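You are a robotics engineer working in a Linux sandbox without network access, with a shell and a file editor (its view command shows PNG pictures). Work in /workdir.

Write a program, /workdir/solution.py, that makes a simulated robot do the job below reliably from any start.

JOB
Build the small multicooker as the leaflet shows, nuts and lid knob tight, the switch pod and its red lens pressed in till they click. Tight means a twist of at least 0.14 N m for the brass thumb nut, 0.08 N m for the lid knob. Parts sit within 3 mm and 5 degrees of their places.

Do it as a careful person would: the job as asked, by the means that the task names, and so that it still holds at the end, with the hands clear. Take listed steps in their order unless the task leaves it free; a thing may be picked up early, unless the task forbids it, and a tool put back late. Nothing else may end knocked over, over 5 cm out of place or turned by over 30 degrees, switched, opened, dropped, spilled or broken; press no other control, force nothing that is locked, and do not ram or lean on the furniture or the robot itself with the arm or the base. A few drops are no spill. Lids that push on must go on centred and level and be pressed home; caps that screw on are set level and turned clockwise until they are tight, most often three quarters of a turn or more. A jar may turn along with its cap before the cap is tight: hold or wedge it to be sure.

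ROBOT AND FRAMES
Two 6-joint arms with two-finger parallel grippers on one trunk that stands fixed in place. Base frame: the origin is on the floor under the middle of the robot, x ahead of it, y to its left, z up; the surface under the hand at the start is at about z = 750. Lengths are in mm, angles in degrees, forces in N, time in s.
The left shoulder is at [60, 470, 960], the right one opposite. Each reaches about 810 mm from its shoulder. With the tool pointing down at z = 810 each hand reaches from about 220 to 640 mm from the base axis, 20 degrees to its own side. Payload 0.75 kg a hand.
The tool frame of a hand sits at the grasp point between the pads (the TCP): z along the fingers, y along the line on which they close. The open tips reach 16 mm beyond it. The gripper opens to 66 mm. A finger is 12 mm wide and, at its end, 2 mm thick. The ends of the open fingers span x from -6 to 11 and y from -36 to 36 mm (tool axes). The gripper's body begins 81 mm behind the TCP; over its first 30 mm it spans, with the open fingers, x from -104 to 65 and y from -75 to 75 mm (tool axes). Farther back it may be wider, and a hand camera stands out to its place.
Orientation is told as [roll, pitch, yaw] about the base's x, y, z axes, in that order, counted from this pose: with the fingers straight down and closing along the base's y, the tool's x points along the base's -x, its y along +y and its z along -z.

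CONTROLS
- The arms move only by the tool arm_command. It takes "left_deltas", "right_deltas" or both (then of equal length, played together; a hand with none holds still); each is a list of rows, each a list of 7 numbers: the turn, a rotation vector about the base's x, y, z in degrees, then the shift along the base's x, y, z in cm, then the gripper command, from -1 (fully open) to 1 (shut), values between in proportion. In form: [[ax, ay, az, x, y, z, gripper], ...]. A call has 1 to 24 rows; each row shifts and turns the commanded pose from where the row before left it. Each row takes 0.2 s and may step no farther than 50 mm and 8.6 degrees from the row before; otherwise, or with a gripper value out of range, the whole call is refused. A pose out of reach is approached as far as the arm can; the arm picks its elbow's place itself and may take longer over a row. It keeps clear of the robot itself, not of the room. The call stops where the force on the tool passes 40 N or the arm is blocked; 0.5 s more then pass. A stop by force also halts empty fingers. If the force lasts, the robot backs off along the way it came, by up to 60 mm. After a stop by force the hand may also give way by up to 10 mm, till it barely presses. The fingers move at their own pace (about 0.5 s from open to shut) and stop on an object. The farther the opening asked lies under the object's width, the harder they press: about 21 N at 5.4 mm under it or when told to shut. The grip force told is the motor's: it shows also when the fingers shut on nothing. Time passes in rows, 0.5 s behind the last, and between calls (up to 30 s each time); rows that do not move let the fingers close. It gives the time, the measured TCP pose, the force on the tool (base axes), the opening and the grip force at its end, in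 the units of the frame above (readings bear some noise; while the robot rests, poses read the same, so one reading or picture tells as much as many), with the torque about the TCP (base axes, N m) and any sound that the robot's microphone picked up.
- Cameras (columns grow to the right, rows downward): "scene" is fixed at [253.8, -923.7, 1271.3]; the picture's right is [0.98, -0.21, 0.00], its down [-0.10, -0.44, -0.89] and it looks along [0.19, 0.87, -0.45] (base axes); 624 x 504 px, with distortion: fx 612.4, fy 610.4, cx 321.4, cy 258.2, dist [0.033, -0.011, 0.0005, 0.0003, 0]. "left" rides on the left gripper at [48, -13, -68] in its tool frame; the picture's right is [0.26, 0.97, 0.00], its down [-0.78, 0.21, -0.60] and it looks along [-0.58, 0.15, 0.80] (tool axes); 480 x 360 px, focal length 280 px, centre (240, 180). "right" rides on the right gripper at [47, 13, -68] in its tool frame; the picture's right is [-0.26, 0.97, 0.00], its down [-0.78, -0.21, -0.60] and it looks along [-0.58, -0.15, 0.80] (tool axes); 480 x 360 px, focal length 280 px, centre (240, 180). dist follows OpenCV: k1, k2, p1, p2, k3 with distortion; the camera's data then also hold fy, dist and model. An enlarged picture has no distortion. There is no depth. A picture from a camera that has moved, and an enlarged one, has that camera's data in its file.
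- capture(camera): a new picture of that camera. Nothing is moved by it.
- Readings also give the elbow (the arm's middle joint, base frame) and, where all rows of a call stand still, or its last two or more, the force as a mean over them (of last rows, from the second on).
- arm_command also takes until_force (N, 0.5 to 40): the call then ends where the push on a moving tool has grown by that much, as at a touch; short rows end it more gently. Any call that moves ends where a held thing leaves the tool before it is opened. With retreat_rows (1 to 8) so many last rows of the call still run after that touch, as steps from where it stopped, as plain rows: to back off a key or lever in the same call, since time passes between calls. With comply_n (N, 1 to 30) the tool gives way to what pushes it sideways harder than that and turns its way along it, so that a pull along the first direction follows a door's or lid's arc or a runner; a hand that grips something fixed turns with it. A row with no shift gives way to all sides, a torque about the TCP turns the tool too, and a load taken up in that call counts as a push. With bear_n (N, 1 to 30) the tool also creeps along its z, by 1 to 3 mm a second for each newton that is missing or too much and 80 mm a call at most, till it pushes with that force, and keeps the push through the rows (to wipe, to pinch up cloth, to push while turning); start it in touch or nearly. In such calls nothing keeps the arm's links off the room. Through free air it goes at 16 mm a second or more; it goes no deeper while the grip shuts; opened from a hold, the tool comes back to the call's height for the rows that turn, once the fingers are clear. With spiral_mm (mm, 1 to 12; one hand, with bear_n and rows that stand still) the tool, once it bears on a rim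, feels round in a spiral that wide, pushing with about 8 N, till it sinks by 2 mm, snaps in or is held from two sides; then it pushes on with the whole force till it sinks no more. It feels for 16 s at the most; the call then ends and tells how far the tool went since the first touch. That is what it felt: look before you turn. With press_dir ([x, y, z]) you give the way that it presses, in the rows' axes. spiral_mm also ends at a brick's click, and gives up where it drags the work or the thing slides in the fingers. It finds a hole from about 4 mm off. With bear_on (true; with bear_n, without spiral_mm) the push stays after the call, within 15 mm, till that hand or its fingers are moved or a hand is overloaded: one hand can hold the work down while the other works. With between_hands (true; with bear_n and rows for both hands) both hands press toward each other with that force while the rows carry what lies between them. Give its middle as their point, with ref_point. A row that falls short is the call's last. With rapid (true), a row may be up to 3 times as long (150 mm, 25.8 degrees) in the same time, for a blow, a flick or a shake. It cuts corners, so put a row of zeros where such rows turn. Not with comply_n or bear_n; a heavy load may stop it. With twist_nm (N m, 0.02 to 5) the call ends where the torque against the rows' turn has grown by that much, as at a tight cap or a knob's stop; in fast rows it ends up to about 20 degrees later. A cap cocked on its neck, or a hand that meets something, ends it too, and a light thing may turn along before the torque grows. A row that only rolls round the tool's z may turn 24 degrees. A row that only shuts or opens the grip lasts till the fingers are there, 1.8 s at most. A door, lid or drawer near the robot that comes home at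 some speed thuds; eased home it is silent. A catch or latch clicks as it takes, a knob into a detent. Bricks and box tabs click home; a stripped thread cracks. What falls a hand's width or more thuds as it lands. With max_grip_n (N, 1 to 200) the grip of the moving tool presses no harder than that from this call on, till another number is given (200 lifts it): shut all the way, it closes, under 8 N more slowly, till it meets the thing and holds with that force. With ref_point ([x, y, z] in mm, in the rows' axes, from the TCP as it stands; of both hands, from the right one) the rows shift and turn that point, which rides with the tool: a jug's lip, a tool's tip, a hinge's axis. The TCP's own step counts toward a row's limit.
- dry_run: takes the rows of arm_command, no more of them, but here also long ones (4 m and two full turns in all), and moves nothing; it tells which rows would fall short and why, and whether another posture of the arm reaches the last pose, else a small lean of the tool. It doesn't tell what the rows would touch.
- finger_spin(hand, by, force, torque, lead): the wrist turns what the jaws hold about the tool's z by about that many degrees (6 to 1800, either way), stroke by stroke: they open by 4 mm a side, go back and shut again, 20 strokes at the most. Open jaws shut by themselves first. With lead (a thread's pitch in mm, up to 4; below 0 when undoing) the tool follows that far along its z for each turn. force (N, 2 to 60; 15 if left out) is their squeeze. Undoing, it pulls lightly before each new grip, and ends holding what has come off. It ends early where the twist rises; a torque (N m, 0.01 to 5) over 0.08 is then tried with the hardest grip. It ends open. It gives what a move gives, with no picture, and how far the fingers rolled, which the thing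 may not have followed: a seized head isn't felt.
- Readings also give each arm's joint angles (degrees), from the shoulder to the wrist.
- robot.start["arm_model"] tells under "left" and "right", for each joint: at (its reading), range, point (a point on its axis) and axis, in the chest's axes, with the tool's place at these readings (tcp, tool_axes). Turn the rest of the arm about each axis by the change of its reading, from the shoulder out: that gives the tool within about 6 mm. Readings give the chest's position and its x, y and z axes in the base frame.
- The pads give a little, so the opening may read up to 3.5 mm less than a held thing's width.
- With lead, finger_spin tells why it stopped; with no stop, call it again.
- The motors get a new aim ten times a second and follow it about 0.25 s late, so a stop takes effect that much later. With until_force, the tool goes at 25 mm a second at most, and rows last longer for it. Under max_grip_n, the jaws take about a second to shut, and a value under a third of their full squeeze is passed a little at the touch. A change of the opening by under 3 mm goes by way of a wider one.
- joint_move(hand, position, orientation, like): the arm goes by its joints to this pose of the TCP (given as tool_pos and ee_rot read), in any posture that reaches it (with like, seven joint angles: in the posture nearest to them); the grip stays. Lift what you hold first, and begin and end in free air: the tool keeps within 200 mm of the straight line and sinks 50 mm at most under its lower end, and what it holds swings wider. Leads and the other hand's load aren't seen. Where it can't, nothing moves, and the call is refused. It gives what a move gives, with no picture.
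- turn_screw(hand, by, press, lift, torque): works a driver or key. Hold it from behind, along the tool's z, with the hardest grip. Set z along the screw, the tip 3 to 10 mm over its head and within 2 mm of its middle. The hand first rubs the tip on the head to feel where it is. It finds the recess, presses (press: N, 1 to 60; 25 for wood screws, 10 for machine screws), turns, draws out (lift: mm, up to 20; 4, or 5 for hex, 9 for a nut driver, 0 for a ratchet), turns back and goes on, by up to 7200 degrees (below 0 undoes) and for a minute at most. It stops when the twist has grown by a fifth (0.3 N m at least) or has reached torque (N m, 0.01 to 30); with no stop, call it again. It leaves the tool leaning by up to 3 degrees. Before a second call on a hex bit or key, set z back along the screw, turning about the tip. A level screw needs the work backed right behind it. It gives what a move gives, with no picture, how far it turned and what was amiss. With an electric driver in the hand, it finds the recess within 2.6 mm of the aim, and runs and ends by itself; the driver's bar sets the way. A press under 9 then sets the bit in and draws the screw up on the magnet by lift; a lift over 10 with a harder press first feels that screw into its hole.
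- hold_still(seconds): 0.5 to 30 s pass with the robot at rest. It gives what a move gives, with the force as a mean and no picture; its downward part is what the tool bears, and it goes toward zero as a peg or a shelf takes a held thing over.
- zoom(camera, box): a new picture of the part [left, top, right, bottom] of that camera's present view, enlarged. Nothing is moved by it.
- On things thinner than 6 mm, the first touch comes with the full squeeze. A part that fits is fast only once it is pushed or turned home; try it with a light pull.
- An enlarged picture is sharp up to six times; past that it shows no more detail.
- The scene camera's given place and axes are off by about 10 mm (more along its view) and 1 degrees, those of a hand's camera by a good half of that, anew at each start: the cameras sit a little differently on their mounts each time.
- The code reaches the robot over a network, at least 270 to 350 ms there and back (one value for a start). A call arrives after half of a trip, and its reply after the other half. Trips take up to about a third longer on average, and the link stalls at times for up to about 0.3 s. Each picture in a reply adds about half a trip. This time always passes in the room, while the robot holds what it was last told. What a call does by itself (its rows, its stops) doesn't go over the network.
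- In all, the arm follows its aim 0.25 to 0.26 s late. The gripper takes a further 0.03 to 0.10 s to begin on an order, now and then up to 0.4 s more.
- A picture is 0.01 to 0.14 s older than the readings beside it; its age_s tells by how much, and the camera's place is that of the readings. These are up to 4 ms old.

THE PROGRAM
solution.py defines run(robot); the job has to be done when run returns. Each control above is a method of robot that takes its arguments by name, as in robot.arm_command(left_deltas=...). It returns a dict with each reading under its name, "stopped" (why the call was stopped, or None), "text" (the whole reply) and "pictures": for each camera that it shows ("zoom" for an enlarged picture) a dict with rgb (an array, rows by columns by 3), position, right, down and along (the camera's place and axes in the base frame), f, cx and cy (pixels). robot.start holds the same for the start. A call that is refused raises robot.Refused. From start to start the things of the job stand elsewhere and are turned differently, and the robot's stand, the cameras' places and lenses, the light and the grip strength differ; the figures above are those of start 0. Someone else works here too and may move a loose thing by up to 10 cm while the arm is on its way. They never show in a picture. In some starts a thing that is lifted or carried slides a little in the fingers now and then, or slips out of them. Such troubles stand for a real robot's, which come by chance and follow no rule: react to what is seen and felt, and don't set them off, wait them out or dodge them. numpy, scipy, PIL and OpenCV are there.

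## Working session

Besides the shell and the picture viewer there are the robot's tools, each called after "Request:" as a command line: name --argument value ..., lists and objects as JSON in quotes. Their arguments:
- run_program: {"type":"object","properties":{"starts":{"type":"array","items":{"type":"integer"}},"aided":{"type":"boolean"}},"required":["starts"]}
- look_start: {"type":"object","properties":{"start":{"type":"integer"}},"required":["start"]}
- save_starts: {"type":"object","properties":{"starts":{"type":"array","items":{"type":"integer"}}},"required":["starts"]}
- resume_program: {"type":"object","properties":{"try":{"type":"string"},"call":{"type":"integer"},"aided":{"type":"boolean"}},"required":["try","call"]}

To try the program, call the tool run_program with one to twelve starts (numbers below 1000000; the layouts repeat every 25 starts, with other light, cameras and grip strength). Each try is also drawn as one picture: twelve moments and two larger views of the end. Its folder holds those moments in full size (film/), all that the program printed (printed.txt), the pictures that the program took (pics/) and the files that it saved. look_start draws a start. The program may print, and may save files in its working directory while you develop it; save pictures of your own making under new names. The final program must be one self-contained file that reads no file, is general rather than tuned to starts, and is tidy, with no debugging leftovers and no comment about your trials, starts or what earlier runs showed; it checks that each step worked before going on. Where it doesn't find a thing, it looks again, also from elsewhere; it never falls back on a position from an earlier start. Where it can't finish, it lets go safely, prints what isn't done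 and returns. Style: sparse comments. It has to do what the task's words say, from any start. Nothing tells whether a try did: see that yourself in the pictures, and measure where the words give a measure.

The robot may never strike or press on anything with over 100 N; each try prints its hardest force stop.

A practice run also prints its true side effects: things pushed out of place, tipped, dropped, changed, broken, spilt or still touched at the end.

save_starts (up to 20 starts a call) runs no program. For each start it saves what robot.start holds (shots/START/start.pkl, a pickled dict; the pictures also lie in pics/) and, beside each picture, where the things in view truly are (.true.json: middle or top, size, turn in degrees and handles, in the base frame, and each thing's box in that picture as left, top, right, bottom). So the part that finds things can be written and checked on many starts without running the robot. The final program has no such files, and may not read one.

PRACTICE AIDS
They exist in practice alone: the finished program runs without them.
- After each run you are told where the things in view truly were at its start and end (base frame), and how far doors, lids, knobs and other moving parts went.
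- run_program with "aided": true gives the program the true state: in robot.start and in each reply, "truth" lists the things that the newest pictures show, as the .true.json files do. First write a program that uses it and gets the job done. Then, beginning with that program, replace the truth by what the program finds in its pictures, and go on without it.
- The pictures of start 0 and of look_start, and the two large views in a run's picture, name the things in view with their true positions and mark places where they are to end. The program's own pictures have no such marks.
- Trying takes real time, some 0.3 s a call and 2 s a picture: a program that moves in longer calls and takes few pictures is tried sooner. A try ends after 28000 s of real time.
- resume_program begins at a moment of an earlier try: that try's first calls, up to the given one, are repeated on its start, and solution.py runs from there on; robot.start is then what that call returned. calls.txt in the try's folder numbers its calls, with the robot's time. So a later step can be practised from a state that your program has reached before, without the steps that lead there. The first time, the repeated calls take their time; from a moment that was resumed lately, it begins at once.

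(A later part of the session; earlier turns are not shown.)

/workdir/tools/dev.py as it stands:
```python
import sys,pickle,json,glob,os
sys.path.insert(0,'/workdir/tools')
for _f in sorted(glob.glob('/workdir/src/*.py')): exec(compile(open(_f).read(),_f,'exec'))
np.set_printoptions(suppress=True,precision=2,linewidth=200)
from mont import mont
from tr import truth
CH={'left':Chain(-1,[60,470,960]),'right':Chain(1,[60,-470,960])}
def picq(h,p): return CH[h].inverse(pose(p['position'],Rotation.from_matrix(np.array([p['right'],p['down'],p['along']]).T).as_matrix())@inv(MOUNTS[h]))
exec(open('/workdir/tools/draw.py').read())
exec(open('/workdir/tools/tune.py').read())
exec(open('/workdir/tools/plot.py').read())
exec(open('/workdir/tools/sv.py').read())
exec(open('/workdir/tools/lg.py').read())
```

```bash
cd /workdir; cat src/g_world.py; cat tools/dbg.py
```

```text
# ---------------------------------------------------------------- what is where

class Thing:
    """A part and its pose, which is None while it is lost; `last` then tells where it was."""

    def __init__(self, kind, T=None):
        self.kind, self.shape, self.T = kind, kind.shape, T
        self.built, self.loose, self.clicked, self.last = False, False, False, None

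    @property
    def middle(self):
        return apply(self.T, self.kind.middle)

    def lose(self, where):
        self.T, self.last = None, np.r_[where[:2], MAT_Z]


class World:
    """The mat, the fixtures and the parts; `shunned` holds the hands and tool poses with which something has failed."""

    def __init__(self, origin):
        self.origin = origin
        self.things = [Thing(kind) for kind in KINDS.values() for _ in range(COUNTS[kind.name])]
        self.obstacles = [(MAT, pose(origin))]
        self.leaflet, self.shunned = None, []

    def all(self, name):
        return [thing for thing in self.things if thing.kind.name == name]

    def solids(self, skip=()):
        return [(FIXTURES, pose(self.origin))] + [(t.shape, t.T) for t in self.things if t.T is not None and t not in skip]

    def inset(self, points):
        """How far inside the mat's edge the points lie."""
        p = np.asarray(points)[..., :2] - self.origin[:2]
        return np.minimum(p - MAT_LOW, MAT_HIGH - p).min(-1)

    def floor(self, points):
        return np.where(self.inset(points) > 0, MAT_Z, TABLE_Z)

    def decks(self, point):
        """The heights of those built parts under the point on which a small part can lie."""
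        return [t.T[2, 3] + z for name, radius, z in (("base", 77, 20.0), ("plate", 50, 14.0)) for t in self.all(name)
                if t.built and norm((point - t.T[:3, 3])[:2]) < radius]

    def spots(self, pitch):
        """Points all over that part of the table on which things may lie."""
        xs, ys = np.meshgrid(np.arange(-212, 250, pitch), np.arange(-580, 581, pitch), indexing="ij")
        points = np.stack([xs, ys, 0 * xs], -1) + self.origin
        points[..., 2] = self.floor(points)
        return points

    def bare(self, points):
        """Whether nothing stands on or over these points."""
        return ~np.any([shape.blocks(apply(inv(T), points), 5000 * T[2, :3]) for shape, T in self.solids()], 0)

    def open_space(self, skip, kept):
        """A function that tells how far points on the table lie from anything there and from the outlines `kept`."""
        spots = self.spots(3.0)
        free = np.pad(np.ones(np.array(spots.shape[:2]) - 2, np.uint8), 1)

        def cells(points):
            return (points - spots[0, 0])[..., [1, 0]] / 3.0

        outlines = [apply(T, piece.edges[:, :3]) for shape, T in self.solids(skip) for piece in shape.pieces]
        for outline in outlines + list(kept) + [self.leaflet.corners]:
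            cv2.fillConvexPoly(free, cv2.convexHull(cells(outline).round().astype(np.int32)), 0)
        space = cv2.distanceTransform(free, cv2.DIST_L2, 5) * 3.0
        return lambda points: sample(space, cells(points) + 0.5)

    def laid(self, kind, R, xy):
        """The pose in which a part with the axes R rests with its middle over xy."""
        T = pose(np.r_[xy[:2], 0] - R @ kind.middle, R)
        points = apply(T, kind.shape.points)
        return shifted(T, EZ * np.max(self.floor(points) - points[:, 2]))

    def fence_leaflet(self):
        """Keeps the hands out of the place behind the parts where the leaflet leans."""
        points = np.vstack([apply(t.T, t.kind.hull) for t in self.things if t.T is not None]) - self.origin
        front = max(208, points[np.abs(points[:, 1]) < 280, 0].max(initial=0) + 8)
        corners = mirrored([(front, 300, -12), (front + 115, 300, 260), (front + 400, 300, 260), (front + 400, 300, -12)])
        self.leaflet = Block(PALE, corners + self.origin)

    def room(self, balls, skip=(), within=12.0):
        """The room that each ball has, counted up to `within`."""
        (x, y, z), r = np.moveaxis(balls[..., :3], -1, 0), balls[..., 3]
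        found = np.minimum.reduce([r + within, z - TABLE_Z, np.maximum(x - 140, z - 860),
                                   np.maximum(np.hypot(x - 60, np.abs(y) - 470) - 105, z - 1000)]) - r
        if self.leaflet:
            found = np.minimum(found, self.leaflet.distance(balls[..., :3].reshape(-1, 3)).reshape(r.shape) - r)
        for shape, T in self.obstacles + self.solids(skip):
            found = np.minimum(found, room_from(shape, T, balls, within))
        return found


def room_from(shape, T, balls, within):
    """The room that the shape at T leaves each ball, counted up to `within`."""
    found, centre = np.full(balls.shape[:-1], within), apply(T, shape.centre)
    near = sum((balls[..., k] - centre[k]) ** 2 for k in range(3)) < (shape.radius + within + balls[..., 3]) ** 2
    if near.any():
        balls = balls[near]
        found[near] = shape.distance(apply(inv(T), balls[:, :3]), balls[:, 3] + within) - balls[:, 3]
    return found


# ---------------------------------------------------------------- finding things in pictures

def find_mat(views, lines_at):
    """The origin of the mat: that crossing of its grid which puts its edges where they show."""
    share = np.linspace(0.03, 0.97, 24)[:, None]
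    corners = np.array([MAT_LOW, (MAT_HIGH[0], MAT_LOW[1]), MAT_HIGH, (MAT_LOW[0], MAT_HIGH[1])])
    edge = np.vstack([a + share * (b - a) for a, b in zip(corners, np.roll(corners, -1, 0))])
    inward = np.repeat([(0, 1), (-1, 0), (0, -1), (1, 0)], len(share), 0)
    origins = np.array(list(itertools.product(range(5, 15), range(-6, 7)))) * GRID + lines_at - [3.8, 8.9]
    score = np.zeros(len(origins))
    for view, side in itertools.product(views, (1, -1)):
        xy = origins[:, None] + edge + side * 20 * inward
        uv = view.project(np.dstack([xy, np.full(xy.shape[:2], MAT_Z)]))
        score += side * np.sum((view.likeness(BLUE, uv) - 0.4) * view.frames(uv), 1)
    return np.r_[origins[score.argmax()], MAT_Z]


def colour_share(shape, T, views, others=()):
    """How well the colours in the pictures agree with the shape at T."""
    pick = np.arange(0, len(shape.skin), len(shape.skin) // 150 + 1)
    points, normals = apply(T, shape.skin[pick, :3] + 0.4 * shape.skin[pick, 3:]), shape.skin[pick, 3:] @ T[:3, :3].T
    total, weights = 0.0, 1e-6
    for view in views:
        weight = np.maximum(np.sum(unit(view.camera[:3, 3] - points) * normals, 1), 0)
        weight *= view.shows(points, [(shape, T)] + list(others))
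        for colour in set(shape.colours[pick]):
            total += np.sum(view.likeness(colour, view.project(points)) * weight * (shape.colours[pick] == colour))
        weights += weight.sum()
    return total / weights


def proposals(world, kind, views, others, near, within):
    """Places, the likeliest first, where the pictures show the colours of this kind of part."""
    shape = kind.shape
    pitch = np.clip(shape.radius / 4, 4, 10)
    spots = world.spots(pitch)
    wanted = norm(spots - near)[..., None] < within if near is not None else np.ones(spots.shape[:2] + (1,), bool)
    spots, best = spots[wanted[..., 0]], np.full(wanted.shape[:2], -1.0)
    masks = [view.free.copy() for view in views]
    for (view, mask), (other, T) in itertools.product(zip(views, masks), others):
        for piece in other.pieces if near is None or other not in (BASE, PLATE) else ():
            view.cover(apply(T, piece.edges[::3, :3]), mask)
    for rest in kind.rests[:2]:
        top = np.nonzero((shape.skin[:, 3:] @ rest[2] > 0.3) & ~shape.blocks(shape.skin[:, :3] + 0.3 * shape.skin[:, 3:], 2000 * rest[2]))[0]
        top = top[np.linspace(0, len(top) - 1, int(np.clip(shape.radius / 2, 6, 30))).astype(int)]
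        lowest = (kind.hull @ rest[2]).min()
        inner = (shape.skin[top, :3] - kind.middle) @ rest.T
        inner[:, 2] = shape.skin[top, :3] @ rest[2] - lowest
        inner = (rot(2, 137.5 * np.arange(len(top)) - heading(inner)) @ inner[..., None])[..., 0]
        outer = ring_points(norm(inner[:, :2]).max() + 0.6 * inner[:, 2].max() + 5, inner[:, 2].mean(), 6)
        colours = np.r_[shape.colours[top], np.full(6, np.bincount(shape.colours[top]).argmax())]
        signs = np.r_[np.full(len(top), 1 / len(top)), np.full(6, -0.6 / 6)]
        total, weights = np.zeros(len(spots)), np.zeros(len(spots))
        for view, mask in zip(views, masks):
            seen = np.nonzero(sample(mask, view.project(spots + EZ * inner[:, 2].mean())))[0]
            uv = view.project(spots[seen, None] + np.r_[inner, outer])
            free = sample(mask, uv)
            value = sum((view.likeness(c, uv[:, colours == c]) * free[:, colours == c]) @ signs[colours == c] for c in set(colours))
            weight = (view.f / norm(spots[seen] - view.camera[:3, 3])) ** 2
            total[seen] += weight * value
            weights[seen] += weight * (free[:, :len(top)].mean(1))
        best[wanted[..., 0]] = np.maximum(best[wanted[..., 0]], total / (weights + 0.3))
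    peaks = (best >= cv2.dilate(best, np.ones((7, 7)))) & (best > 0.12)
    return world.spots(pitch)[peaks][np.argsort(-best[peaks])]


def best_views(views, point, radius, others, count=3):
    points = point + np.r_[ring_points(0.7 * radius, 0, 8), [EZ * radius / 2]]
    worth = np.array([view.shows(points, others).mean() * view.scale(point) ** 0.7 for view in views])
    return [views[k] for k in np.argsort(-worth)[:count] if worth[k] > 0.3 * worth.max()]


def stances(world, kind, spot):
    """The poses in which the part may rest about the spot, in groups, each with its likelihood and sway."""
    inset, reach = world.inset(spot), norm(kind.hull[:, :2]).max()
    levels = [z for z, there in ((MAT_Z, inset > -12), (TABLE_Z, inset < -3)) if there] + world.decks(spot)
    downhill = unit(np.array([world.inset(spot - e) - world.inset(spot + e) for e in np.eye(3)]))
    steepest = min(np.degrees(np.arctan(1.2 * (MAT_Z - TABLE_Z) / reach)), 30)
    tilts = np.linspace(0, steepest, 3 if steepest > 12 else 2)[1:] if -reach - 5 < inset < 12 else ()
    for k, rest in enumerate(kind.rests):
        if kind.name == "paddle" and k == 0:
            slots = [pose(world.origin + STAND, rot(2, 90))] + [shifted(t.T, 3 * EZ) for t in world.all("holder") if t.built]
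            for slot, lean in itertools.product(slots, (-10, -5, 0, 5, 10)):
                if norm((spot - slot[:3, 3])[:2]) < 40:
                    yield slot @ pose(0.3 * abs(lean) * EZ, rot(2, [-8, 0, 8]) @ rot(1, lean)), 1, 2.5
            continue
        Rs = rot(2, kind.headings(rest, 10 if kind.shape.radius > 50 else 24 if kind.round else 15)) @ rest
        for z in levels:
            Ts = pose(spot * [1, 1, 0] - Rs @ kind.middle, Rs)
            yield shifted(Ts, EZ * (z - (kind.hull @ rest[2]).min() - Ts[0, 2, 3])), (1, 0.8, 0.7)[min(k, 2)], kind.sway
        for tilt in tilts if k < 2 else ():
            yield [world.laid(kind, rotvec(tilt * np.cross(EZ, downhill)) @ R, spot) for R in Rs], (0.9, 0.7)[k], 4.0


def evidence(shape, views, T, offsets, blurred):
    """How much speaks for the shape at T shifted by each offset, when it may lie `blurred` mm off."""
    total = 0.0
    for view in views:
        level = int(np.clip(np.round(np.log2(blurred * view.scale(apply(T, shape.centre)))), 0, 4))
        on, whole = view.support(view.lines(shape, T, most=200), T, offsets, level)
        total = total + on - 0.25 * whole
    return total


def hunt(shape, views, T, spread, others, reach):
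    """As `snap`, but also from the likeliest level shifts within reach, lest the lines catch on the wrong edges."""
    offsets = np.array(list(itertools.product(*[np.linspace(-reach, reach, 13)] * 2, [0])))
    scores = np.float32(evidence(shape, views, T, offsets, reach / 8)).reshape(13, 13)
    peaks = np.nonzero((scores >= cv2.dilate(scores, np.ones((3, 3)))).ravel())[0]
    fits = [refine(shape, views, shifted(T, offsets[k]), T, spread, others, 1.0) for k in peaks[np.argsort(-scores.ravel()[peaks])[:3]]]
    return max(fits + [snap(shape, views, T, spread, others, 0.6 * reach)], key=lambda fit: fit.share)


def spun(shape, views, T):
    """The pose T, turned a little about its own axis to where most speaks for it."""
    return max(T @ pose((0, 0, 0), rot(2, np.arange(-12, 12.1, 1.5))), key=lambda U: evidence(shape, views, U, np.zeros((1, 3)), 1.2)[0])


def outdoes(fit, other):
    """Whether clearly more of the fit's lines lie on edges, by share and by length."""
    margin = min(0.07, 100 / (fit.length + 1))
    return fit.share > other.share + margin and (fit.share - margin / 2) * fit.length > other.share * other.length


def merit_of(shape, fit, views, others):
    least = 2.5 * shape.radius * views[0].scale(fit.T[:3, 3])
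    shown = 1 if shape.radius > 30 else max(view.shows(apply(fit.T, shape.points[::9]), others).mean() for view in views)
    return fit.share * colour_share(shape, fit.T, views, others) ** 0.4 * fit.length / np.hypot(fit.length, least) * min(1, 0.3 + 1.4 * shown)


def search(world, kind, views, spot, others, before=None):
    """The merit and the best fit of this kind of part about the spot, be it as `before` or resting in any way."""
    shape = kind.shape
    others = [(s, T) for s, T in others if norm(apply(T, s.centre) - spot) < s.radius + shape.radius + 120]
    views = best_views(views, spot + kind.middle / 2 if before is None else apply(before, kind.middle), shape.radius, others)
    if not views:
        return 0.0, None
    pitch = np.clip(shape.radius / 8, 2, 4.5)
    offsets = np.array(list(itertools.product(*[np.arange(-4, 5) * pitch] * 2, [0])))

    def settled(T, likely, sway):
        spread = about(spread_of([sway, sway, 8], [5, 5, 0.5 + 0.4 * sway]), T, apply(T, shape.centre))
        fit = refine(shape, views, T, T, spread, others, 1.6 * pitch)
        if fit.share > 0.25:
            fit = refine(shape, views, fit.T, T, spread, others, 0.7 * pitch)
        return (fit.share - 0.3) * fit.length * likely, fit, likely, sway

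    tries = []
    for Ts, likely, sway in stances(world, kind, spot):
        scores = np.array([evidence(shape, views[:2], T, offsets, 0.6 * pitch) for T in Ts])
        for rank, k in enumerate(np.argsort(-scores.max(1))[:2]):
            tries.append((scores[k].max() * likely * 0.8 ** rank, shifted(Ts[k], offsets[scores[k].argmax()]), likely, sway))
    tries.sort(key=lambda t: -t[0])
    found = [settled(*t[1:]) for t in tries[:1] + [t for t in tries[1:5] if t[0] > 0.5 * tries[0][0]]]
    if before is not None:
        found.append(settled(before, 1.1, 0.4 if tilt_of(before) < 2 else 3.0))
    _, fit, likely, sway = max(found, key=lambda f: f[0])
    if not kind.round and tilt_of(fit.T) < 35 and fit.share > 0.25:
        Ts = fit.T @ pose((0, 0, 0), rot(2, kind.headings(np.eye(3), 200 / shape.radius)))
        scores = np.array([evidence(shape, views, T, np.zeros((1, 3)), 2.0)[0] for T in Ts])
        peaks = np.nonzero((scores >= np.roll(scores, 1)) & (scores >= np.roll(scores, -1)))[0]
        found += [settled(Ts[k], likely, sway) for k in peaks[np.argsort(-scores[peaks])[:3]]]
    fit = max(found, key=lambda f: f[0])[1]
    return merit_of(shape, fit, views, others), fit


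def about(spread, T, pivot):
    """The covariance of the pose T from one whose turns are about the pivot."""
    lever = np.eye(6)
    lever[3:, :3] = np.radians(np.cross(np.eye(3), T[:3, 3] - pivot)).T
    return lever @ spread @ lever.T


def detect(world, thing, views, near=None, within=0.0):
    """Looks for a part in the pictures, away from the other parts; returns its merit and pose."""
    others, best = world.solids([thing]), (0.0, None)
    spots = list(proposals(world, thing.kind, views, others, near, within)[:30 if near is None and thing.shape.radius < 30 else 7])
    for spot in spots if near is None else [np.r_[near[:2], world.floor(near)]] + spots:
        merit, fit = search(world, thing.kind, views, spot, others)
        if merit > best[0] and thing.kind.name != "paddle":
            points = apply(fit.T, thing.shape.points[::7])
            depth = -np.min([s.distance(apply(inv(T), points), 0) for s, T in others], 0)
            merit *= 0 if depth.max() > 4 or np.mean(depth > 0.5) > 0.12 else 0.7 if depth.max() > 1.5 else 1
        if merit > best[0] and not (world.leaflet and world.leaflet.distance(apply(fit.T, thing.kind.hull)).mean() < -8):
            best = merit, fit.T
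        if best[0] > (0.4 if thing.shape.radius > 30 else 0.45):
            break
    return best
import pickle as _pk, time as _tm, base64 as _b64, traceback as _tb
class Quit(BaseException): pass
def quit_(): raise Quit()
LOG=[]; NOW=[0]; CALL=[0]; STOP=99; CAP=5200; RESUME=None
np.set_printoptions(suppress=True,precision=1,linewidth=200)
_out=open('trace.txt','w')
def say(*a): print('%4d'%CALL[0],*a,file=_out,flush=True)
_print=print
def print(*a,**k):
    _print(*a,**k)
    if 'file' not in k: say('##',*a)
TRUTH={}
class Counting:
    def __init__(s,r): s._r=r; s.start=r.start; s.Refused=r.Refused
    def __getattr__(s,n):
        def f(**k):
            _tm.time()-T0<CAP or quit_(); CALL[0]+=1; r=getattr(s._r,n)(**k); s.last=r; NOW[0]=r.get('time_s',NOW[0])
            for t in r.get('truth') or []: TRUTH.setdefault(t['name'],{}).setdefault(CALL[0],[]).append(t)
            if r.get('stopped'): say('STOPPED',n,r['stopped'])
            snd=[l for l in r['text'].split('\n') if any(w in l.lower() for w in ('sound','heard','click','thud','crack'))]
            if snd: say('SOUND',repr(r.get('heard')))
            return r
        return f
def state(job):
    W=job.world
    return dict(call=CALL[0],x=job.rig.cal.x,P=job.rig.cal.P,hands=[((h.aim,h.lessons),h.drift,h.width,job.white[h],W.things.index(h.held) if h.held else None,h.hold,(h.grip.T,h.grip.width) if h.grip else None) for h in job.hands],origin=W.origin,things=[(t.T,t.built) for t in W.things],leaflet=W.leaflet.corners if W.leaflet else None,site=job.site,kept=job.kept,done=job.done,lens={n:{k:(v if k!='rgb' else v.shape) for k,v in p.items()} for n,p in job.rig.robot.start['pictures'].items()},model=job.rig.robot.start['arm_model'])
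def restore(job,S):
    job.rig.cal.x,job.rig.cal.P=S['x'],S['P']; W=job.world=World(S['origin']); W.leaflet=Block(PALE,S['leaflet']) if S['leaflet'] is not None else None
    for t,(T,b) in zip(W.things,S['things']): t.T,t.built,t.loose,t.clicked=T,b,b and t.kind.name in ('pot','lid','knob'),b and t.kind.name in ('pod','lens')
    for h,(aim,drift,width,white,held,hold,grip) in zip(job.hands,S['hands']):
        (h.aim,h.lessons),h.drift,h.width,job.white[h],h.hold=aim,drift,width,white,hold; h.taken=hold; h.held=None if held is None else W.things[held]; h.grip=Grip(*grip) if grip else None
    job.site,job.kept,job.done=S['site'],S['kept'],S['done']; CALL[0]=S['call']
def hook(cls,name,after=None,before=None):
    f=getattr(cls,name)
    def g(self,*a,**k):
        c=before(self,*a,**k) if before else None
        r=f(self,*a,**k)
        if after: after(self,r,c,*a,**k)
        return r
    setattr(cls,name,g)
def save(job,tag):
    _pk.dump(state(job),open('state_%d.pkl'%CALL[0],'wb')); say('=====',tag,'t=%.0f cpu=%.0f wall=%.0f'%(NOW[0],_tm.process_time(),_tm.time()-T0))
def _view(self,v,c,hand,picture,camera):
    v.call=CALL[0]; W=self.world
    LOG.append(dict(call=picture.get('call',CALL[0]),hand=hand.name,camera=camera,f=v.f,middle=v.middle,white=v.white,opening=hand.opening,tool=camera@inv(self.rig.cal.mount(hand.name)),held=W.things.index(hand.held) if hand.held else None,hold=hand.hold,q=hand.q,things=[t.T for t in W.things] if W else None))
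hook(Worker,'view_of',_view)
hook(Rig,'shoot',lambda s,r,c,*a,**k:r.update(call=CALL[0]))
hook(Worker,'travel',lambda s,r,c,h,G,*a:say('travel',h.name,G[:3,3].round(),'err',gap(G,h.tool)))
hook(Worker,'settle',lambda s,r,c,h,*a,**k:say('  settle',r,CALL[0]-c),lambda *a,**k:CALL[0])
hook(Worker,'confirm',lambda s,r,c,t,h:say('confirm',t.kind.name,r,gap(c,t.T),'tilt %.0f'%tilt_of(t.T),'drift',gap(inv(h.drift)@h.tool,h.tool)),lambda s,t,h:t.T)
hook(Worker,'size_up',lambda s,r,c,h,*a:say('  size_up %.2f'%r.share,'len %d'%r.length,gap(inv(h.grip.T),h.hold),'open %.1f'%h.opening))
hook(Worker,'pick',lambda s,r,c,t,m:say('picked',r,'open %.1f of %.1f'%(m.hand.opening,m.grip.width)),lambda s,t,m:say('PICK',t.kind.name,m.hand.name,t.middle.round(),'tilt %.0f'%(180-tilt_of(t.T@m.grip.T)),'->','seat' if m.final else m.goal[:3,3].round(),'tilt %.0f'%(180-tilt_of(m.goal@m.grip.T))))
hook(Worker,'find',lambda s,r,c,ts,*a:say('found',[(t.kind.name,*t.middle.round().astype(int).tolist(),round(tilt_of(t.T))) for t in ts]))
hook(Job,'build',lambda s,r,c,st:say('built',st.name,truth_of(s,st)),lambda s,st:(save(s,st.name),s.done<STOP or quit_()))
hook(Job,'place_base',lambda s,r,c:say('site',s.site[:3,3],heading(s.site[:3,0]).round(1),'origin',s.world.origin),lambda s:save(s,'base'))
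_demand=demand
import sys as _sys
def _tr(fr,ev,arg):
    if ev=='call' and fr.f_code.co_name=='inspect':
        def loc(fr,ev,arg):
            L=fr.f_locals
            if 'off' in L and L['off'] is not LASTOFF[0]: LASTOFF[0]=L['off']; say('inspect %.2f/%.2f'%(L['seated'].share,L['fit'].share),gap(L['seat'],L['seated'].T)[2:],L['off'])
            return loc
        return loc
LASTOFF=[None]
_inspect=Job.inspect
def _insp(s,*a):
    _sys.settrace(_tr)
    try: return _inspect(s,*a)
    finally: _sys.settrace(None)
Job.inspect=_insp
hook(Job,'find_cooker',lambda s,r,c,*a:say('  cooker %.2f/%.2f'%(SNAPS[-4].share,max(SNAPS[-2].share,SNAPS[-1].share)),'len %d'%SNAPS[-1].length,gap(c,s.base.T)[2:]),lambda s,*a:s.world.all('base')[0].T)
STRICT=99; SETBACKS=[0]
def _strict(s):
    SETBACKS[0]+=1
    if SETBACKS[0]>STRICT: raise Quit()
def _strict2(s):
    e=_sys.exc_info()[1]
    if isinstance(e,Quit): raise e
    if not isinstance(e,Setback): say(_tb.format_exc()[-1200:])
    _strict(s)
hook(Job,'regain',None,_strict2)
hook(Job,'line_up',lambda s,r,c,st,h,*a:say('lined up',gap(r,h.tool@h.hold)))
hook(Job,'wiggle',lambda s,r,c,h,seat,z,rad:say('  wiggle',rad,z,gap(seat,h.tool@h.hold)))
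_refine=refine; LAST=[None]
def refine(*a,**k):
    LAST[0]=_refine(*a,**k); return LAST[0]
hook(Job,'find_parent',lambda s,r,c,st,*a:say('  parent %.2f'%SNAPS[-1].share,'len %d'%SNAPS[-1].length,gap(c,r)),lambda s,st,*a:s.world.all(st.parent)[0].T@st.seat)
def _line(s,r,c,h,G,*a,**k):
    if k.get('touching'): say('  touch',gap(G,h.tool),'F',s.robot.last.get(h.name+'_contact_force'))
hook(Rig,'line',_line)
JL=[]
def _fb(s,ways,**k): return {h:(h.q,h.aim)+h.rows_for(w) for h,w in ways.items()}
def _fa(s,r,c,ways,**k):
    for h,w in ways.items(): JL.append(dict(call=CALL[0],hand=h.name,q0=c[h][0],aim0=c[h][1],rows=c[h][2],aim=c[h][3],at=c[h][4],way=w,q=h.q,learnt=h.aim,k=k,stopped=r,held=h.held is not None,t=NOW[0]))
hook(Rig,'follow',_fa,_fb)
_detect=detect
def detect(w,t,*a,**k):
    r=_detect(w,t,*a,**k)
    if r[0]<.45: say('  detect',t.kind.name,'%.2f'%r[0],None if r[1] is None else r[1][:3,3].round())
    return r
_search=search
def search(w,kind,views,spot,others,before=None):
    r=_search(w,kind,views,spot,others,before)
    if before is not None and r[1]: say('  search %.2f share %.2f'%(r[0],r[1].share))
    return r
def run(robot):
    global T0; T0=_tm.time()
    robot=Counting(robot)
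    if RESUME:
        S=_pk.loads(_b64.b64decode(RESUME)); robot.start=dict(robot.start,arm_model=S['model'],pictures={n:dict(p,rgb=np.zeros(p['rgb'],np.uint8)) for n,p in S['lens'].items()})
    job=Job(robot)
    if RESUME: restore(job,S)
    try: main(job)
    except Setback as e: print('Not done:',e)
    except Quit: pass
    except Exception: print(_tb.format_exc()[-900:])
    finally:
        _pk.dump(LOG,open('log.pkl','wb')); _pk.dump(JL,open('joints.pkl','wb'))
        if job.world: save(job,'end')
        _print('done',job.done,'calls',CALL[0],'t=%.0f cpu=%.0f wall=%.0f'%(NOW[0],_tm.process_time(),_tm.time()-T0))
def main(job):
    try: job.work()
    except Exception as e: print('Not done:',e); job.regain()
    job.insist(job.withdraw); end_report(job)
hook(Rig,'roll',lambda s,r,c,h,to,pace,**k:(pace<23 or k) and say('  roll %.0f->%.0f tw %.2f'%(c,h.spin,h.twist),'open',h.opening,'F',s.robot.last.get(h.name+'_contact_force')),lambda s,h,*a,**k:h.spin)
hook(Job,'regrip',lambda s,r,c,w,spin,off:say('regrip %.2f'%LAST[0].share,'h %.1f'%(w.left/360),'z %.1f'%(LAST[0].T[2,3]-c[2,3]),'moved',gap(c,s.seat(w.step))[3:5],'in hand',w.hand.hold[:3,3],w.hand.opening,'t %.0f'%NOW[0]),lambda s,w,*a:s.seat(w.step))
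_snap=snap; SNAPS=[]
def snap(*a,**k):
    SNAPS.append(_snap(*a,**k)); return SNAPS[-1]
hook(Job,'off_axis',lambda s,r,c,t:say('  off axis',t.kind.name,r[:2]))
_hunt=hunt
def hunt(*a,**k):
    SNAPS.append(_hunt(*a,**k)); return SNAPS[-1]

NAMES=dict(spring='spring',spacer='spacer',plate='heating plate',nut='thumb nut',thermostat='thermostat',shell='shell',pod='switch pod',lens='lens',pot='black pot',lid='steel lid',knob='knob',cup='drip cup',holder='paddle holder',paddle='rice paddle',base='base')
def truth_off(job,name,T):
    recs=[(c,v) for n,d in TRUTH.items() if NAMES[name] in n for c,v in d.items()]
    if not recs: return None
    c,v=max(recs,key=lambda r:r[0]); P=KINDS[name].shape.points; want=apply(T,(P.min(0)+P.max(0))/2)
    t=min(v,key=lambda t:norm(np.array(t['centre'])-want)); n=KINDS[name].turns
    yaw=0 if n==24 else ((t['yaw']+90-heading(T[:3,0]))+180/n)%(360/n)-180/n
    return (np.array(t['centre'])-want)@T[:3,:3],t['tilt'],yaw,CALL[0]-c
def truth_of(job,st):
    r=truth_off(job,st.name,job.base.T@seat_in_base(st.parent)@st.seat)
    return '' if r is None else 'TRUE %s tilt %s yaw %.0f age %d'%r
def end_report(job):
    if not TRUTH: return
    for c in ('left','right','scene'): job.rig.robot.capture(camera=c)
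    out=[]; ref=truth_off(job,'shell',job.base.T@seat_in_base('shell')); ref=ref[0] if job.done>9 else 0
    for st in [None]+STEPS[:job.done]:
        r=truth_off(job,st.name,job.base.T@seat_in_base(st.parent)@st.seat) if st else truth_off(job,'base',job.base.T)
        if not r or r[3]>400 or (st and st.name in('plate','spacer','nut') and abs(r[0][2])<2): continue
        r=(r[0]-ref,)+r[1:]
        say('END',st.name if st else 'base',r)
        if r and (norm(r[0])>2.4 or 3<r[1]<177 or abs(r[2])>3): out.append('%s %s t%s y%.0f a%d'%(st.name if st else 'base',*r))
    _print('OFF',out)
hook(Worker,'press',lambda s,r,c,t:say('PRESSED',t.kind.name,r))
hook(Job,'gauge',lambda s,r,c,*a:say('  gauge',r))
```

```bash
cd /workdir; ls runs/047_start15 | head -30; ls runs/047_start15/pics | wc -l; grep -n "does not show on its thread" runs/047_start*/trace.txt; df -h /workdir | tail -1; cat tools/show.py
```

```text
calls.txt
film.png
joints.pkl
log.pkl
printed.txt
solution.py
state_128.pkl
state_150.pkl
state_187.pkl
state_208.pkl
state_237.pkl
state_268.pkl
state_270.pkl
state_296.pkl
state_302.pkl
state_339.pkl
state_345.pkl
state_376.pkl
state_399.pkl
state_43.pkl
state_433.pkl
state_439.pkl
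state_445.pkl
state_476.pkl
state_506.pkl
state_61.pkl
state_85.pkl
trace.txt
0
runs/047_start15/trace.txt:205: 236 ## Setback: the nut does not show on its thread
runs/047_start18/trace.txt:405: 506 ## Setback: the nut does not show on its thread
runs/047_start19/trace.txt:330: 396 ## Setback: the nut does not show on its thread
/dev/vda        252G  2.0G   80G   3% /
# show.py RUN call call ... : pictures with the model as believed at the next picture (suffix r = raw)
exec(open('/workdir/tools/dev.py').read())
L,S=load_run(sys.argv[1]); ks=sorted(L); ims=[]
for a in sys.argv[2:]:
    k=max(j for j in ks if j<=int(a.rstrip("rb"))); e=L[k]; nx=[L[j] for j in ks if j>k and L[j]['things'] and norm(gap(L[j]['camera'],e['camera']))>1e-3]
    it=[] if a.endswith('r') else items_of(e,None if a.endswith('b') else nx[0] if nx else dict(things=[t for t,_ in S['things']],held=None))
    ims.append(label(overlay(view_of(e),it,k=1),a))
tile(ims,min(3,len(ims)))ls: cannot access 'runs/047_start15/pics': No such file or directory
```

```bash
cd /workdir; for s in 12 13 14 15 16 17 18 19 20 21 22 23; do echo "== $s"; grep -a '##' runs/047_start$s/trace.txt | cut -c1-110 | head -14; done
```

```text
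== 12
  69 ## Setback: the fingers do not get round the pod
 235 ## Setback: the fingers do not get round the spacer
 247 ## Setback: the fingers do not get round the spacer
 866 ## Setback: no hand can take the cup to its place
 876 ## Setback: no hand can take the cup to its place
 886 ## Setback: no hand can take the cup to its place
 896 ## Setback: no hand can take the cup to its place
 906 ## Setback: no hand can take the cup to its place
 916 ## Setback: no hand can take the cup to its place
 926 ## Setback: no hand can take the cup to its place
 936 ## Setback: no hand can take the cup to its place
 946 ## Setback: no hand can take the cup to its place
 956 ## Setback: no hand can take the cup to its place
 966 ## Setback: no hand can take the cup to its place
== 13
 195 ## Setback: the fingers do not get round the plate
 854 ## Setback: something is in the way of the right hand
== 14
  56 ## Setback: the spring has slid in the fingers
  60 ## Setback: the spring has slid in the fingers
 533 ## Setback: something is in the way of the right hand
 597 ## Setback: the fingers missed the pod
 704 ## Setback: stopped in row 9 (right hand): the held thing left the tool; the commanded pose is now the me
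 772 ## Setback: the cooker is not where it was
 778 ## Setback: stopped in row 13 (right hand): the force on the tool passed its limit at 44 N (the readings 
 780 ## Setback: the knob does not show in the hand
 782 ## Setback: the knob does not show in the hand
 784 ## Setback: no hand can take the knob to its place
 784 ## Setback: no hand can take the knob to its place
 784 ## Setback: no hand can take the knob to its place
 784 ## Setback: no hand can take the knob to its place
 784 ## Setback: no hand can take the knob to its place
== 15
  60 ## Setback: something is in the way of the right hand
 236 ## Setback: the nut does not show on its thread
 267 ## Setback: the nut has slid in the fingers
 269 ## Setback: stopped in row 18 (right hand): the force on the tool passed its limit at 40 N (the readings 
 295 ## Setback: the nut has slid in the fingers
 301 ## Setback: the nut does not get down to the table
 338 ## Setback: the nut has slid in the fingers
 344 ## Setback: stopped in row 3 (right hand): the force on the tool passed its limit at 48 N (the readings a
 375 ## Setback: the nut has slid in the fingers
 398 ## Setback: the nut has slid in the fingers
 432 ## Setback: the nut has slid in the fingers
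 438 ## Setback: the nut does not get down to the table
 444 ## Setback: the nut does not get down to the table
 475 ## Setback: stopped in row 9 (right hand): the force on the tool passed its limit at 42 N (the readings a
== 16
 172 ## Setback: the spacer does not show in the hand
 175 ## Setback: the spacer does not show in the hand
 178 ## Setback: the spacer does not show in the hand
 182 ## Setback: the spacer does not show in the hand
 185 ## Setback: the spacer does not show in the hand
 189 ## Setback: the spacer does not show in the hand
 193 ## Setback: the spacer does not show in the hand
 195 ## Setback: the spacer does not show in the hand
 198 ## Setback: the spacer does not show in the hand
 201 ## Setback: the spacer does not show in the hand
 204 ## Setback: the spacer does not show in the hand
 206 ## Setback: the spacer does not show in the hand
 209 ## Setback: the spacer does not show in the hand
 211 ## Setback: the spacer does not show in the hand
== 17
  54 ## Setback: the spring has slid in the fingers
 409 ## Setback: the fingers missed the nut
 639 ## Setback: the fingers do not get round the pot
 858 ## Setback: the fingers do not get round the cup
== 18
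 111 ## Setback: the fingers do not get round the spring
 142 ## Setback: the spring has slid in the fingers
 506 ## Setback: the nut does not show on its thread
 589 ## Setback: something is in the way of the right hand
 651 ## Setback: the shell has slid in the fingers
== 19
  81 ## Setback: the fingers missed the base
  89 ## Setback: the fingers missed the base
  96 ## Setback: the fingers missed the base
 107 ## Setback: the fingers missed the base
 207 ## Setback: the fingers do not get round the spacer
 293 ## Setback: the fingers do not get round the spacer
 329 ## Setback: stopped in row 11 (left hand): the held thing left the tool; the commanded pose is now the me
 396 ## Setback: the nut does not show on its thread
 503 ## Setback: the nut cannot be found
 611 ## Setback: the nut cannot be found
 624 ## Setback: the nut has slid in the fingers
 655 ## Setback: the nut has slid in the fingers
 678 ## Setback: the nut has slid in the fingers
 712 ## Setback: the nut has slid in the fingers
== 20
 164 ## Setback: the fingers do not get round the spacer
 198 ## Setback: stopped in row 10 (left hand): the held thing left the tool; the commanded pose is now the me
 333 ## Setback: stopped in row 8 (right hand): the held thing left the tool; the commanded pose is now the me
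 570 ## Setback: the fingers do not get round the shell
 576 ## Setback: something is in the way of the right hand
 582 ## Setback: something is in the way of the right hand
 588 ## Setback: something is in the way of the right hand
 596 ## Setback: something is in the way of the right hand
 603 ## Setback: something is in the way of the right hand
 620 ## Setback: something is in the way of the right hand
 634 ## Setback: the shell has slid in the fingers
 653 ## Setback: the shell has slid in the fingers
 656 ## Setback: the shell does not show in the hand
 661 ## Setback: the shell has slid in the fingers
== 21
== 22
  64 ## Setback: the spring has slid in the fingers
  85 ## Setback: the spring has slid in the fingers
 248 ## Setback: something is in the way of the right hand
 652 ## Setback: something is in the way of the right hand
 784 ## Setback: the lens does not click
1038 ## Setback: the fingers do not get round the holder
1068 ## Setback: something is in the way of the right hand
1083 ## Setback: something is in the way of the right hand
== 23
 192 ## Setback: stopped in row 15 (left hand): the held thing left the tool; the commanded pose is now the me
 221 ## Setback: stopped in row 21 (right hand): the held thing left the tool; the commanded pose is now the m
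 236 ## Setback: stopped in row 12 (left hand): the held thing left the tool; the commanded pose is now the me
 314 ## Setback: the fingers missed the nut
 397 ## Setback: the nut is upside down
 852 ## Setback: the fingers do not get round the knob
```

```bash
cd /workdir; awk '$1>=218 && $1<=243' runs/047_start15/trace.txt | grep -v detect | cut -c1-150; echo; awk '$1>=383 && $1<=402' runs/047_start19/trace.txt | grep -v detect| cut -c1-150; echo; awk '$1>=494 && $1<=512' runs/047_start18/trace.txt | grep -v detect| cut -c1-150; grep -ah "regrip" runs/047_start*/trace.txt | awk '{print $3}' | sort | awk '{printf "%s\n", substr($1,1,3)}' | uniq -c
```

```text
 219   size_up 0.63 len 773 [-1.   0.   0.2  0.4 -0.4 -0.1] open 18.2
 219   parent 0.69 len 1484 [-0.  -0.2  0.1 -0.1 -0.  -0.1]
 221   size_up 0.65 len 775 [-0.   0.6  0.3  0.7 -0.7 -0.2] open 18.2
 221   parent 0.72 len 1156 [ 0.   0.  -0.   0.3  0.  -0.1]
 221 lined up [-0.1 -0.1  0.   0.5 -0.8 10.5]
 222   touch [-0.1 -0.1  0.4 -0.3 -0.4  1.6] F [-4.0, -5.0, 6.0]
 223   touch [-0.1 -0.1  0.4 -0.  -0.3  8.7] F [-2.5, -2.8, 11.9]
 225   size_up 0.60 len 657 [-0.3  0.8  0.3  0.6 -0.7 -0.2] open 18.2
 225   gauge [-0.1  0.2  5.8]
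 226   roll 40->159 tw 0.07 open 18.7 F [-3.4, -4.9, 12.7]
 231   settle [-0.7  0.3 -1.1] 2
 232 regrip 0.62 h 6.0 z 5.9 moved [-1.   1.3] in hand [ 0.6 -0.8 20.2] 18.3 t 495
 233   roll -159->159 tw 0.07 open 18.2 F [-3.9, -5.2, 0.5]
 236 ## Setback: the nut does not show on its thread
 237   touch [ 0.1 -0.2  0.2  1.5  1.  -0.5] F [0.6, 0.4, -2.5]
 237 ===== nut t=509 cpu=108 wall=1215
 237 PICK nut right [ 468. -101.  815.] tilt 0 -> seat tilt 0
 238 travel right [ 468. -101.  893.] err [-0.2  0.   0.2  1.3  1.2 -0.7]
 240   search 0.21 share 0.32
 241 travel right [ 469. -132.  968.] err [-0.   0.3  0.2 -0.8 -1.7 -0. ]
 243 travel right [ 427. -322.  968.] err [-0.1 -0.1 -0.1  0.6  1.9 -1.4]

 384   size_up 0.64 len 775 [ 0.1  2.3 -0.   0.8  0.1 -0.3] open 19.0
 384   gauge [-0.1  0.4  5.3]
 385   roll 41->159 tw 0.07 open 19.1 F [-6.4, -3.0, 9.5]
 391   settle [ 1.2 -0.1 -1.2] 3
 392 regrip 0.70 h 6.0 z 5.8 moved [ 0.4 -0.2] in hand [ 2.9  0.2 20.2] 18.7 t 790
 393   roll -159->160 tw 0.07 open 18.6 F [-6.1, -3.8, 0.2]
 396 ## Setback: the nut does not show on its thread
 397   touch [-0.2  0.2  0.4  1.4  0.6 -2.1] F [0.5, 0.0, -2.0]
 397 ===== nut t=804 cpu=115 wall=1699
 397 PICK nut right [ 545. -198.  815.] tilt 0 -> seat tilt 0
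 398 travel right [ 545. -198.  893.] err [ 0.2 -0.3  0.1  1.7  0.4  3.5]
 400   search 0.15 share 0.52
 401 travel right [ 538. -311.  967.] err [-0.   0.4 -0.1 -1.4 -2.  -4. ]

 494   touch [-0.  -0.3 -0.1 -0.3 -0.8  8.4] F [-3.8, -5.2, 16.6]
 496   size_up 0.64 len 752 [ 0.4  1.   0.3 -0.1 -0.7 -0.4] open 18.9
 496   gauge [-0.1  0.8  7.6]
 497   roll 63->160 tw 0.06 open 18.9 F [-3.3, -5.7, 14.2]
 501   settle [0.8 0.4 0. ] 1
 502 regrip 0.65 h 6.0 z 5.9 moved [-0.8  1. ] in hand [ 2.5 -0.4 21.3] 18.7 t 1354
 503   roll -160->159 tw 0.10 open 18.1 F [-5.1, -4.1, 0.6]
 506 ## Setback: the nut does not show on its thread
 507   touch [ 0.2 -0.1 -0.3 -0.1  0.5  1. ] F [-0.3, -1.0, -3.1]
 507 ===== nut t=1373 cpu=183 wall=3111
 507 PICK nut right [ 340. -170.  815.] tilt 0 -> seat tilt 0
 509 travel right [ 340. -170.  893.] err [ 0.3 -0.5 -0.5  2.8  0.5  5.3]
 511   search 0.37 share 0.71
 511 confirm nut True [-0.2  0.2 -0.  -5.4 -2.  -0.1] tilt 0 drift [ 0.1  0.1 -0.1 -0.2 -0.5  0.1]
      3 0.1
      1 0.3
      2 0.4
     49 0.5
    150 0.6
     54 0.7
      1 0.8
```

```bash
cd /workdir; cat src/d_view.py; cat tools/build.py
```

```text
# ---------------------------------------------------------------- fitting shapes to pictures

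BLUE, WOOD, BRASS, RED, PINK, GREEN, PALE, STEEL, DARK, TABLE = range(10)
# For each colour, against the mat's: log(r/g), log(b/g) and log(g), then their spreads.
TINTS = np.array([
    (0, 0, -0.2, 0.035, 0.035, 0.4), (0.38, -0.48, 0, 0.07, 0.11, 0.5), (0.4, -0.95, 0, 0.13, 0.24, 0.7),
    (1.1, -0.24, -0.6, 0.25, 0.14, 0.6), (0.56, -0.11, -0.3, 0.15, 0.06, 0.7), (-0.1, -0.28, 0.1, 0.11, 0.06, 0.7),
    (0.21, -0.22, 0.4, 0.05, 0.045, 0.5), (0.19, -0.18, 0.1, 0.045, 0.035, 0.7), (0.24, -0.2, -0.8, 0.08, 0.06, 0.45),
    (0.275, -0.265, 0, 0.025, 0.028, 0.2)], np.float32)


class View:
    """A picture and the pose of its camera; `white` is the mat's colour as that camera sees it."""

    def __init__(self, picture, camera, white=None):
        self.rgb, self.camera, self.back, self.white = picture["rgb"], camera, inv(camera), white
        self.f, self.middle = picture["f"], np.array([picture["cx"], picture["cy"]])
        smooth = blur(self.rgb.astype(np.float32), 0.8)
        self.gy, self.gx = np.gradient(smooth, axis=(0, 1))
        self.faint = 1.2 + 0.012 * blur(smooth.mean(2), 2.0)
        self.free = cv2.copyMakeBorder(np.ones(np.array(self.faint.shape) - 6, np.uint8), 3, 3, 3, 3, cv2.BORDER_CONSTANT)
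        self.fields, self.colours, self.hiders = {}, None, []

    def cover(self, points, mask=None):
        """Marks the outline of the points as hidden."""
        hull = cv2.convexHull(np.clip(self.project(points) - 0.5, -2e4, 2e4).round().astype(np.int32))
        cv2.fillConvexPoly(self.free if mask is None else mask, hull, 0)

    def likeness(self, colour, uv):
        """How much more the picture looks like this colour at these places than like the mat or the table."""
        if self.colours is None:
            r, g, b = np.moveaxis(np.log(cv2.pyrDown(self.rgb) + np.float32(4)) - np.float32(self.white), -1, 0)
            odds = [np.exp(-0.5 * sum(((v - t[k]) / t[k + 3]) ** 2 for k, v in enumerate((r - g, b - g, g)))) for t in TINTS]
            self.colours = [(255 * o / (o + (k != BLUE) * 2 * (odds[BLUE] + odds[TABLE]) + 0.06)).astype(np.uint8)
                            for k, o in enumerate(odds)]
        return sample(self.colours[colour], uv / 2 + 0.25) / 255.0

    def project(self, points):
        p = apply(self.back, points)
        return p[..., :2] * (self.f / np.maximum(p[..., 2:], 1.0)) + self.middle

    def rays(self, uv):
        return np.concatenate([(uv - self.middle) / self.f, np.ones(uv.shape[:-1] + (1,))], -1) @ self.camera[:3, :3].T

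    def on_plane(self, uv, z):
        d = self.rays(uv)
        return self.camera[:3, 3] + d * ((z - self.camera[2, 3]) / np.minimum(d[..., 2], -1e-3))[..., None]

    def frames(self, uv):
        return sample(self.free, uv) > 0

    def shows(self, points, others=()):
        shown = self.frames(self.project(points))
        sight = points[shown] - self.camera[:3, 3]
        far, sight = norm(sight).max(initial=0), unit(sight)
        for shape, T in list(others) + self.hiders:
            centre = apply(T, shape.centre) - self.camera[:3, 3]
            if centre @ centre - min((sight @ centre).max(initial=0), far) ** 2 > shape.radius ** 2 + max(norm(centre) - far, 0) * far * 2:
                continue
            back = inv(T)
            eye, index = apply(back, self.camera[:3, 3]), np.nonzero(shown)[0]
            shown[index] = ~shape.blocks(apply(back, points[index]), eye)
        return shown

    def lines(self, shape, T, others=(), most=500):
        """Those of the shape's lines, in its own frame, that this picture shows."""
        found = shape.lines(apply(inv(T), self.camera[:3, 3]), T[2, :3], most,
                            lambda points: self.frames(self.project(apply(T, points))))
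        return found[self.shows(apply(T, found[:, 6:9]), others)]

    def scale(self, point):
        return self.f / max((point - self.camera[:3, 3]) @ self.camera[:3, 2], 20.0)

    def field(self, level):
        """Harmonics of the edges' directions, spread over about 2 ** level pixels."""
        if level not in self.fields:
            a, b = np.sum(self.gx ** 2 - self.gy ** 2, 2), np.sum(2 * self.gx * self.gy, 2)
            size, angle = np.hypot(a, b), np.arctan2(b, a)
            rows, cols = np.indices(size.shape)
            at, across = np.dstack([cols, rows]) + 0.5, np.dstack([np.cos(angle / 2), np.sin(angle / 2)])
            crest = (size >= sample(size, at + across)) & (size >= sample(size, at - across))
            strength = crest * size / (size + (2 * self.faint) ** 2)
            waves = np.dstack([wave(k * angle) * strength for k in (1, 2) for wave in (np.cos, np.sin)])
            for k in range(5):
                waves = cv2.pyrDown(waves) if k > 1 else waves.astype(np.float32)
                self.fields[k] = blur(waves, (1.0, 2.0, 1.9, 1.9, 1.9)[k]) * (1.25 * 2 ** k)
        return self.fields[level]

    def support(self, lines, T, offsets, level):
        """For T shifted by each offset, the length of the lines that lies on edges; and their whole length."""
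        points = apply(T, lines[:, :3])
        run = self.project(points + lines[:, 3:6] @ T[:3, :3].T) - self.project(points)
        angle, length = 2 * np.arctan2(run[:, 0], -run[:, 1]), norm(run)
        p = np.float32(apply(self.back, points)) + np.float32(offsets @ self.camera[:3, :3])[:, None]
        uv = p[..., :2] * (np.float32(self.f) / np.maximum(p[..., 2:], 1)) + np.float32(self.middle)
        waves = sample(self.field(level), (uv - 0.5) / 2 ** max(level - 1, 0) + 0.5)
        agree = np.einsum("onk,kn->on", waves, np.float32([wave(k * angle) for k in (1, 2) for wave in (np.cos, np.sin)]))
        return np.minimum(agree, 1) @ length, length.sum()

    def probe(self, lines, T, pivot, reach):
        """Looks across the lines for edges: the edges' offsets and strengths, how the lines move with T and with the shape's size, their lengths."""
        points = apply(T, lines[:, :3])
        uv = self.project(points)
        run = self.project(apply(T, lines[:, :3] + lines[:, 3:6])) - uv
        across = unit(run)[:, ::-1] * [1, -1]
        steps = np.arange(-np.ceil(reach) - 1, np.ceil(reach) + 1.1, 0.7)
        at = uv[:, None] + steps[:, None] * across[:, None]
        gx, gy, (nx, ny) = sample(self.gx, at), sample(self.gy, at), across.T[:, :, None, None]
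        rise = gx * nx + gy * ny
        size, askew = norm(rise), norm(gx * ny - gy * nx)
        lighter = np.sign(np.sum((self.project(apply(T, lines[:, :3] + lines[:, 9:])) - uv) * across, 1))
        contrary = (rise[:, 1:-1].sum(2) * (lighter * (norm(lines[:, 9:]) > 0.5))[:, None]) < 0
        low, mid, high = size[:, :-2], size[:, 1:-1], size[:, 2:]
        crest = (mid > low) & (mid >= high) & (askew[:, 1:-1] < 0.5 * mid)
        offsets = steps[1:-1] + 0.35 * (low - high) / np.minimum(low - 2 * mid + high, -1e-6) * crest
        strength = crest * mid / sample(self.faint, uv)[:, None]
        strength = np.where(contrary, np.minimum(0.2 * strength, 0.7), strength)
        best = np.argsort(-strength, 1)[:, :5]
        local = apply(self.back, points)
        slope = np.c_[across, -np.sum(across * local[:, :2], 1) / local[:, 2]] * (self.f / local[:, 2:]) @ self.camera[:3, :3].T
        return (np.take_along_axis(offsets, best, 1), np.take_along_axis(strength, best, 1),
                np.c_[np.radians(np.cross(points - pivot, slope)), slope, np.sum(slope * (points - points.mean(0)), 1)], norm(run))


class Fit:
    """A pose found for a shape, its covariance, the share of its lines that lie on edges and their length in pixels."""

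    def __init__(self, T, spread, share, length):
        self.T, self.spread, self.share, self.length = T, spread, share, length


def refine(shape, views, T, guess, spread, others=(), reach=1.5):
    """Draws the pose T onto the edges within `reach` mm, held by the covariance `spread` about `guess`."""
    prior = np.diag([0] * 6 + [(shape.radius / 0.2) ** 2])
    prior[:6, :6] = np.linalg.inv(spread)
    for wide in (reach, reach / 2, 0.0):
        parts = []
        for view in views:
            lines, scale = view.lines(shape, T, others), view.scale(apply(T, shape.centre))
            if len(lines) > 3:
                floor = np.hypot(0.55, 0.1 * scale)
                width = min(max(0.6 * wide * scale, floor), 12)
                parts.append(view.probe(lines, T, T[:3, 3], 2.5 * width) + (np.tile([width, floor], (len(lines), 1)),))
        if not parts:
            return Fit(T, spread, 0.0, 0.0)
        offsets, strength, J, lengths, widths = (np.concatenate(p) for p in zip(*parts))
        clear = strength ** 2 / (strength ** 2 + 2)
        appeal = clear * np.sqrt(strength / (strength.max(1, keepdims=True) + 1e-6))
        weight = np.minimum(lengths / (6 * widths[:, 1]), 1)
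        step, off = np.zeros(7), np.r_[gap(guess, T), 0]
        for shrink in (1, 1, 0.8, 0.6, 0.5, 0.5):
            width = np.maximum(widths[:, 0] * shrink, widths[:, 1])
            miss = offsets - (J @ step)[:, None]
            near = np.exp(-0.5 * (miss / width[:, None]) ** 2)
            belief = appeal * near / (np.sum(appeal * near, 1, keepdims=True) + 0.15) * (weight / width ** 2)[:, None]
            info = J.T @ (J * belief.sum(1)[:, None])
            step += np.linalg.solve(info + prior, J.T @ np.sum(belief * miss, 1) - prior @ (off + step))
        T = nudged(T, step[:6])
        hit = np.max(clear * np.exp(-0.25 * (miss / widths[:, 1:]) ** 2), 1)
        share, length = np.sum(hit * lengths) / lengths.sum(), lengths.sum()
    return Fit(T, np.linalg.inv(info + prior)[:6, :6], share, length)


def snap(shape, views, T, spread, others, reach):
    """Refines the pose T first within `reach`, then finely."""
    return refine(shape, views, refine(shape, views, T, T, spread, others, reach).T, T, spread, others, 1.0)


def spread_of(turn, shift, R=np.eye(3)):
    """A pose's covariance from its turns and shifts about and along the axes R."""
    axes = np.kron(np.eye(2), R)
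    return axes @ np.diag(np.square(np.r_[np.broadcast_to(turn, 3), np.broadcast_to(shift, 3)])) @ axes.T
import sys,glob,base64
src=''.join(open(f).read() for f in sorted(glob.glob('/workdir/src/*.py')))
for extra in sys.argv[1:]:
    if extra.endswith('.pkl'): src+='\nRESUME=%r\n'%base64.b64encode(open(extra,'rb').read())
    elif '=' in extra: src+='\n'+extra+'\n'
    else: src+='\n\n'+open(extra).read()
open('/workdir/solution.py','w').write(src)
compile(src,'solution.py','exec'); print(len(src.splitlines()),'lines')
```

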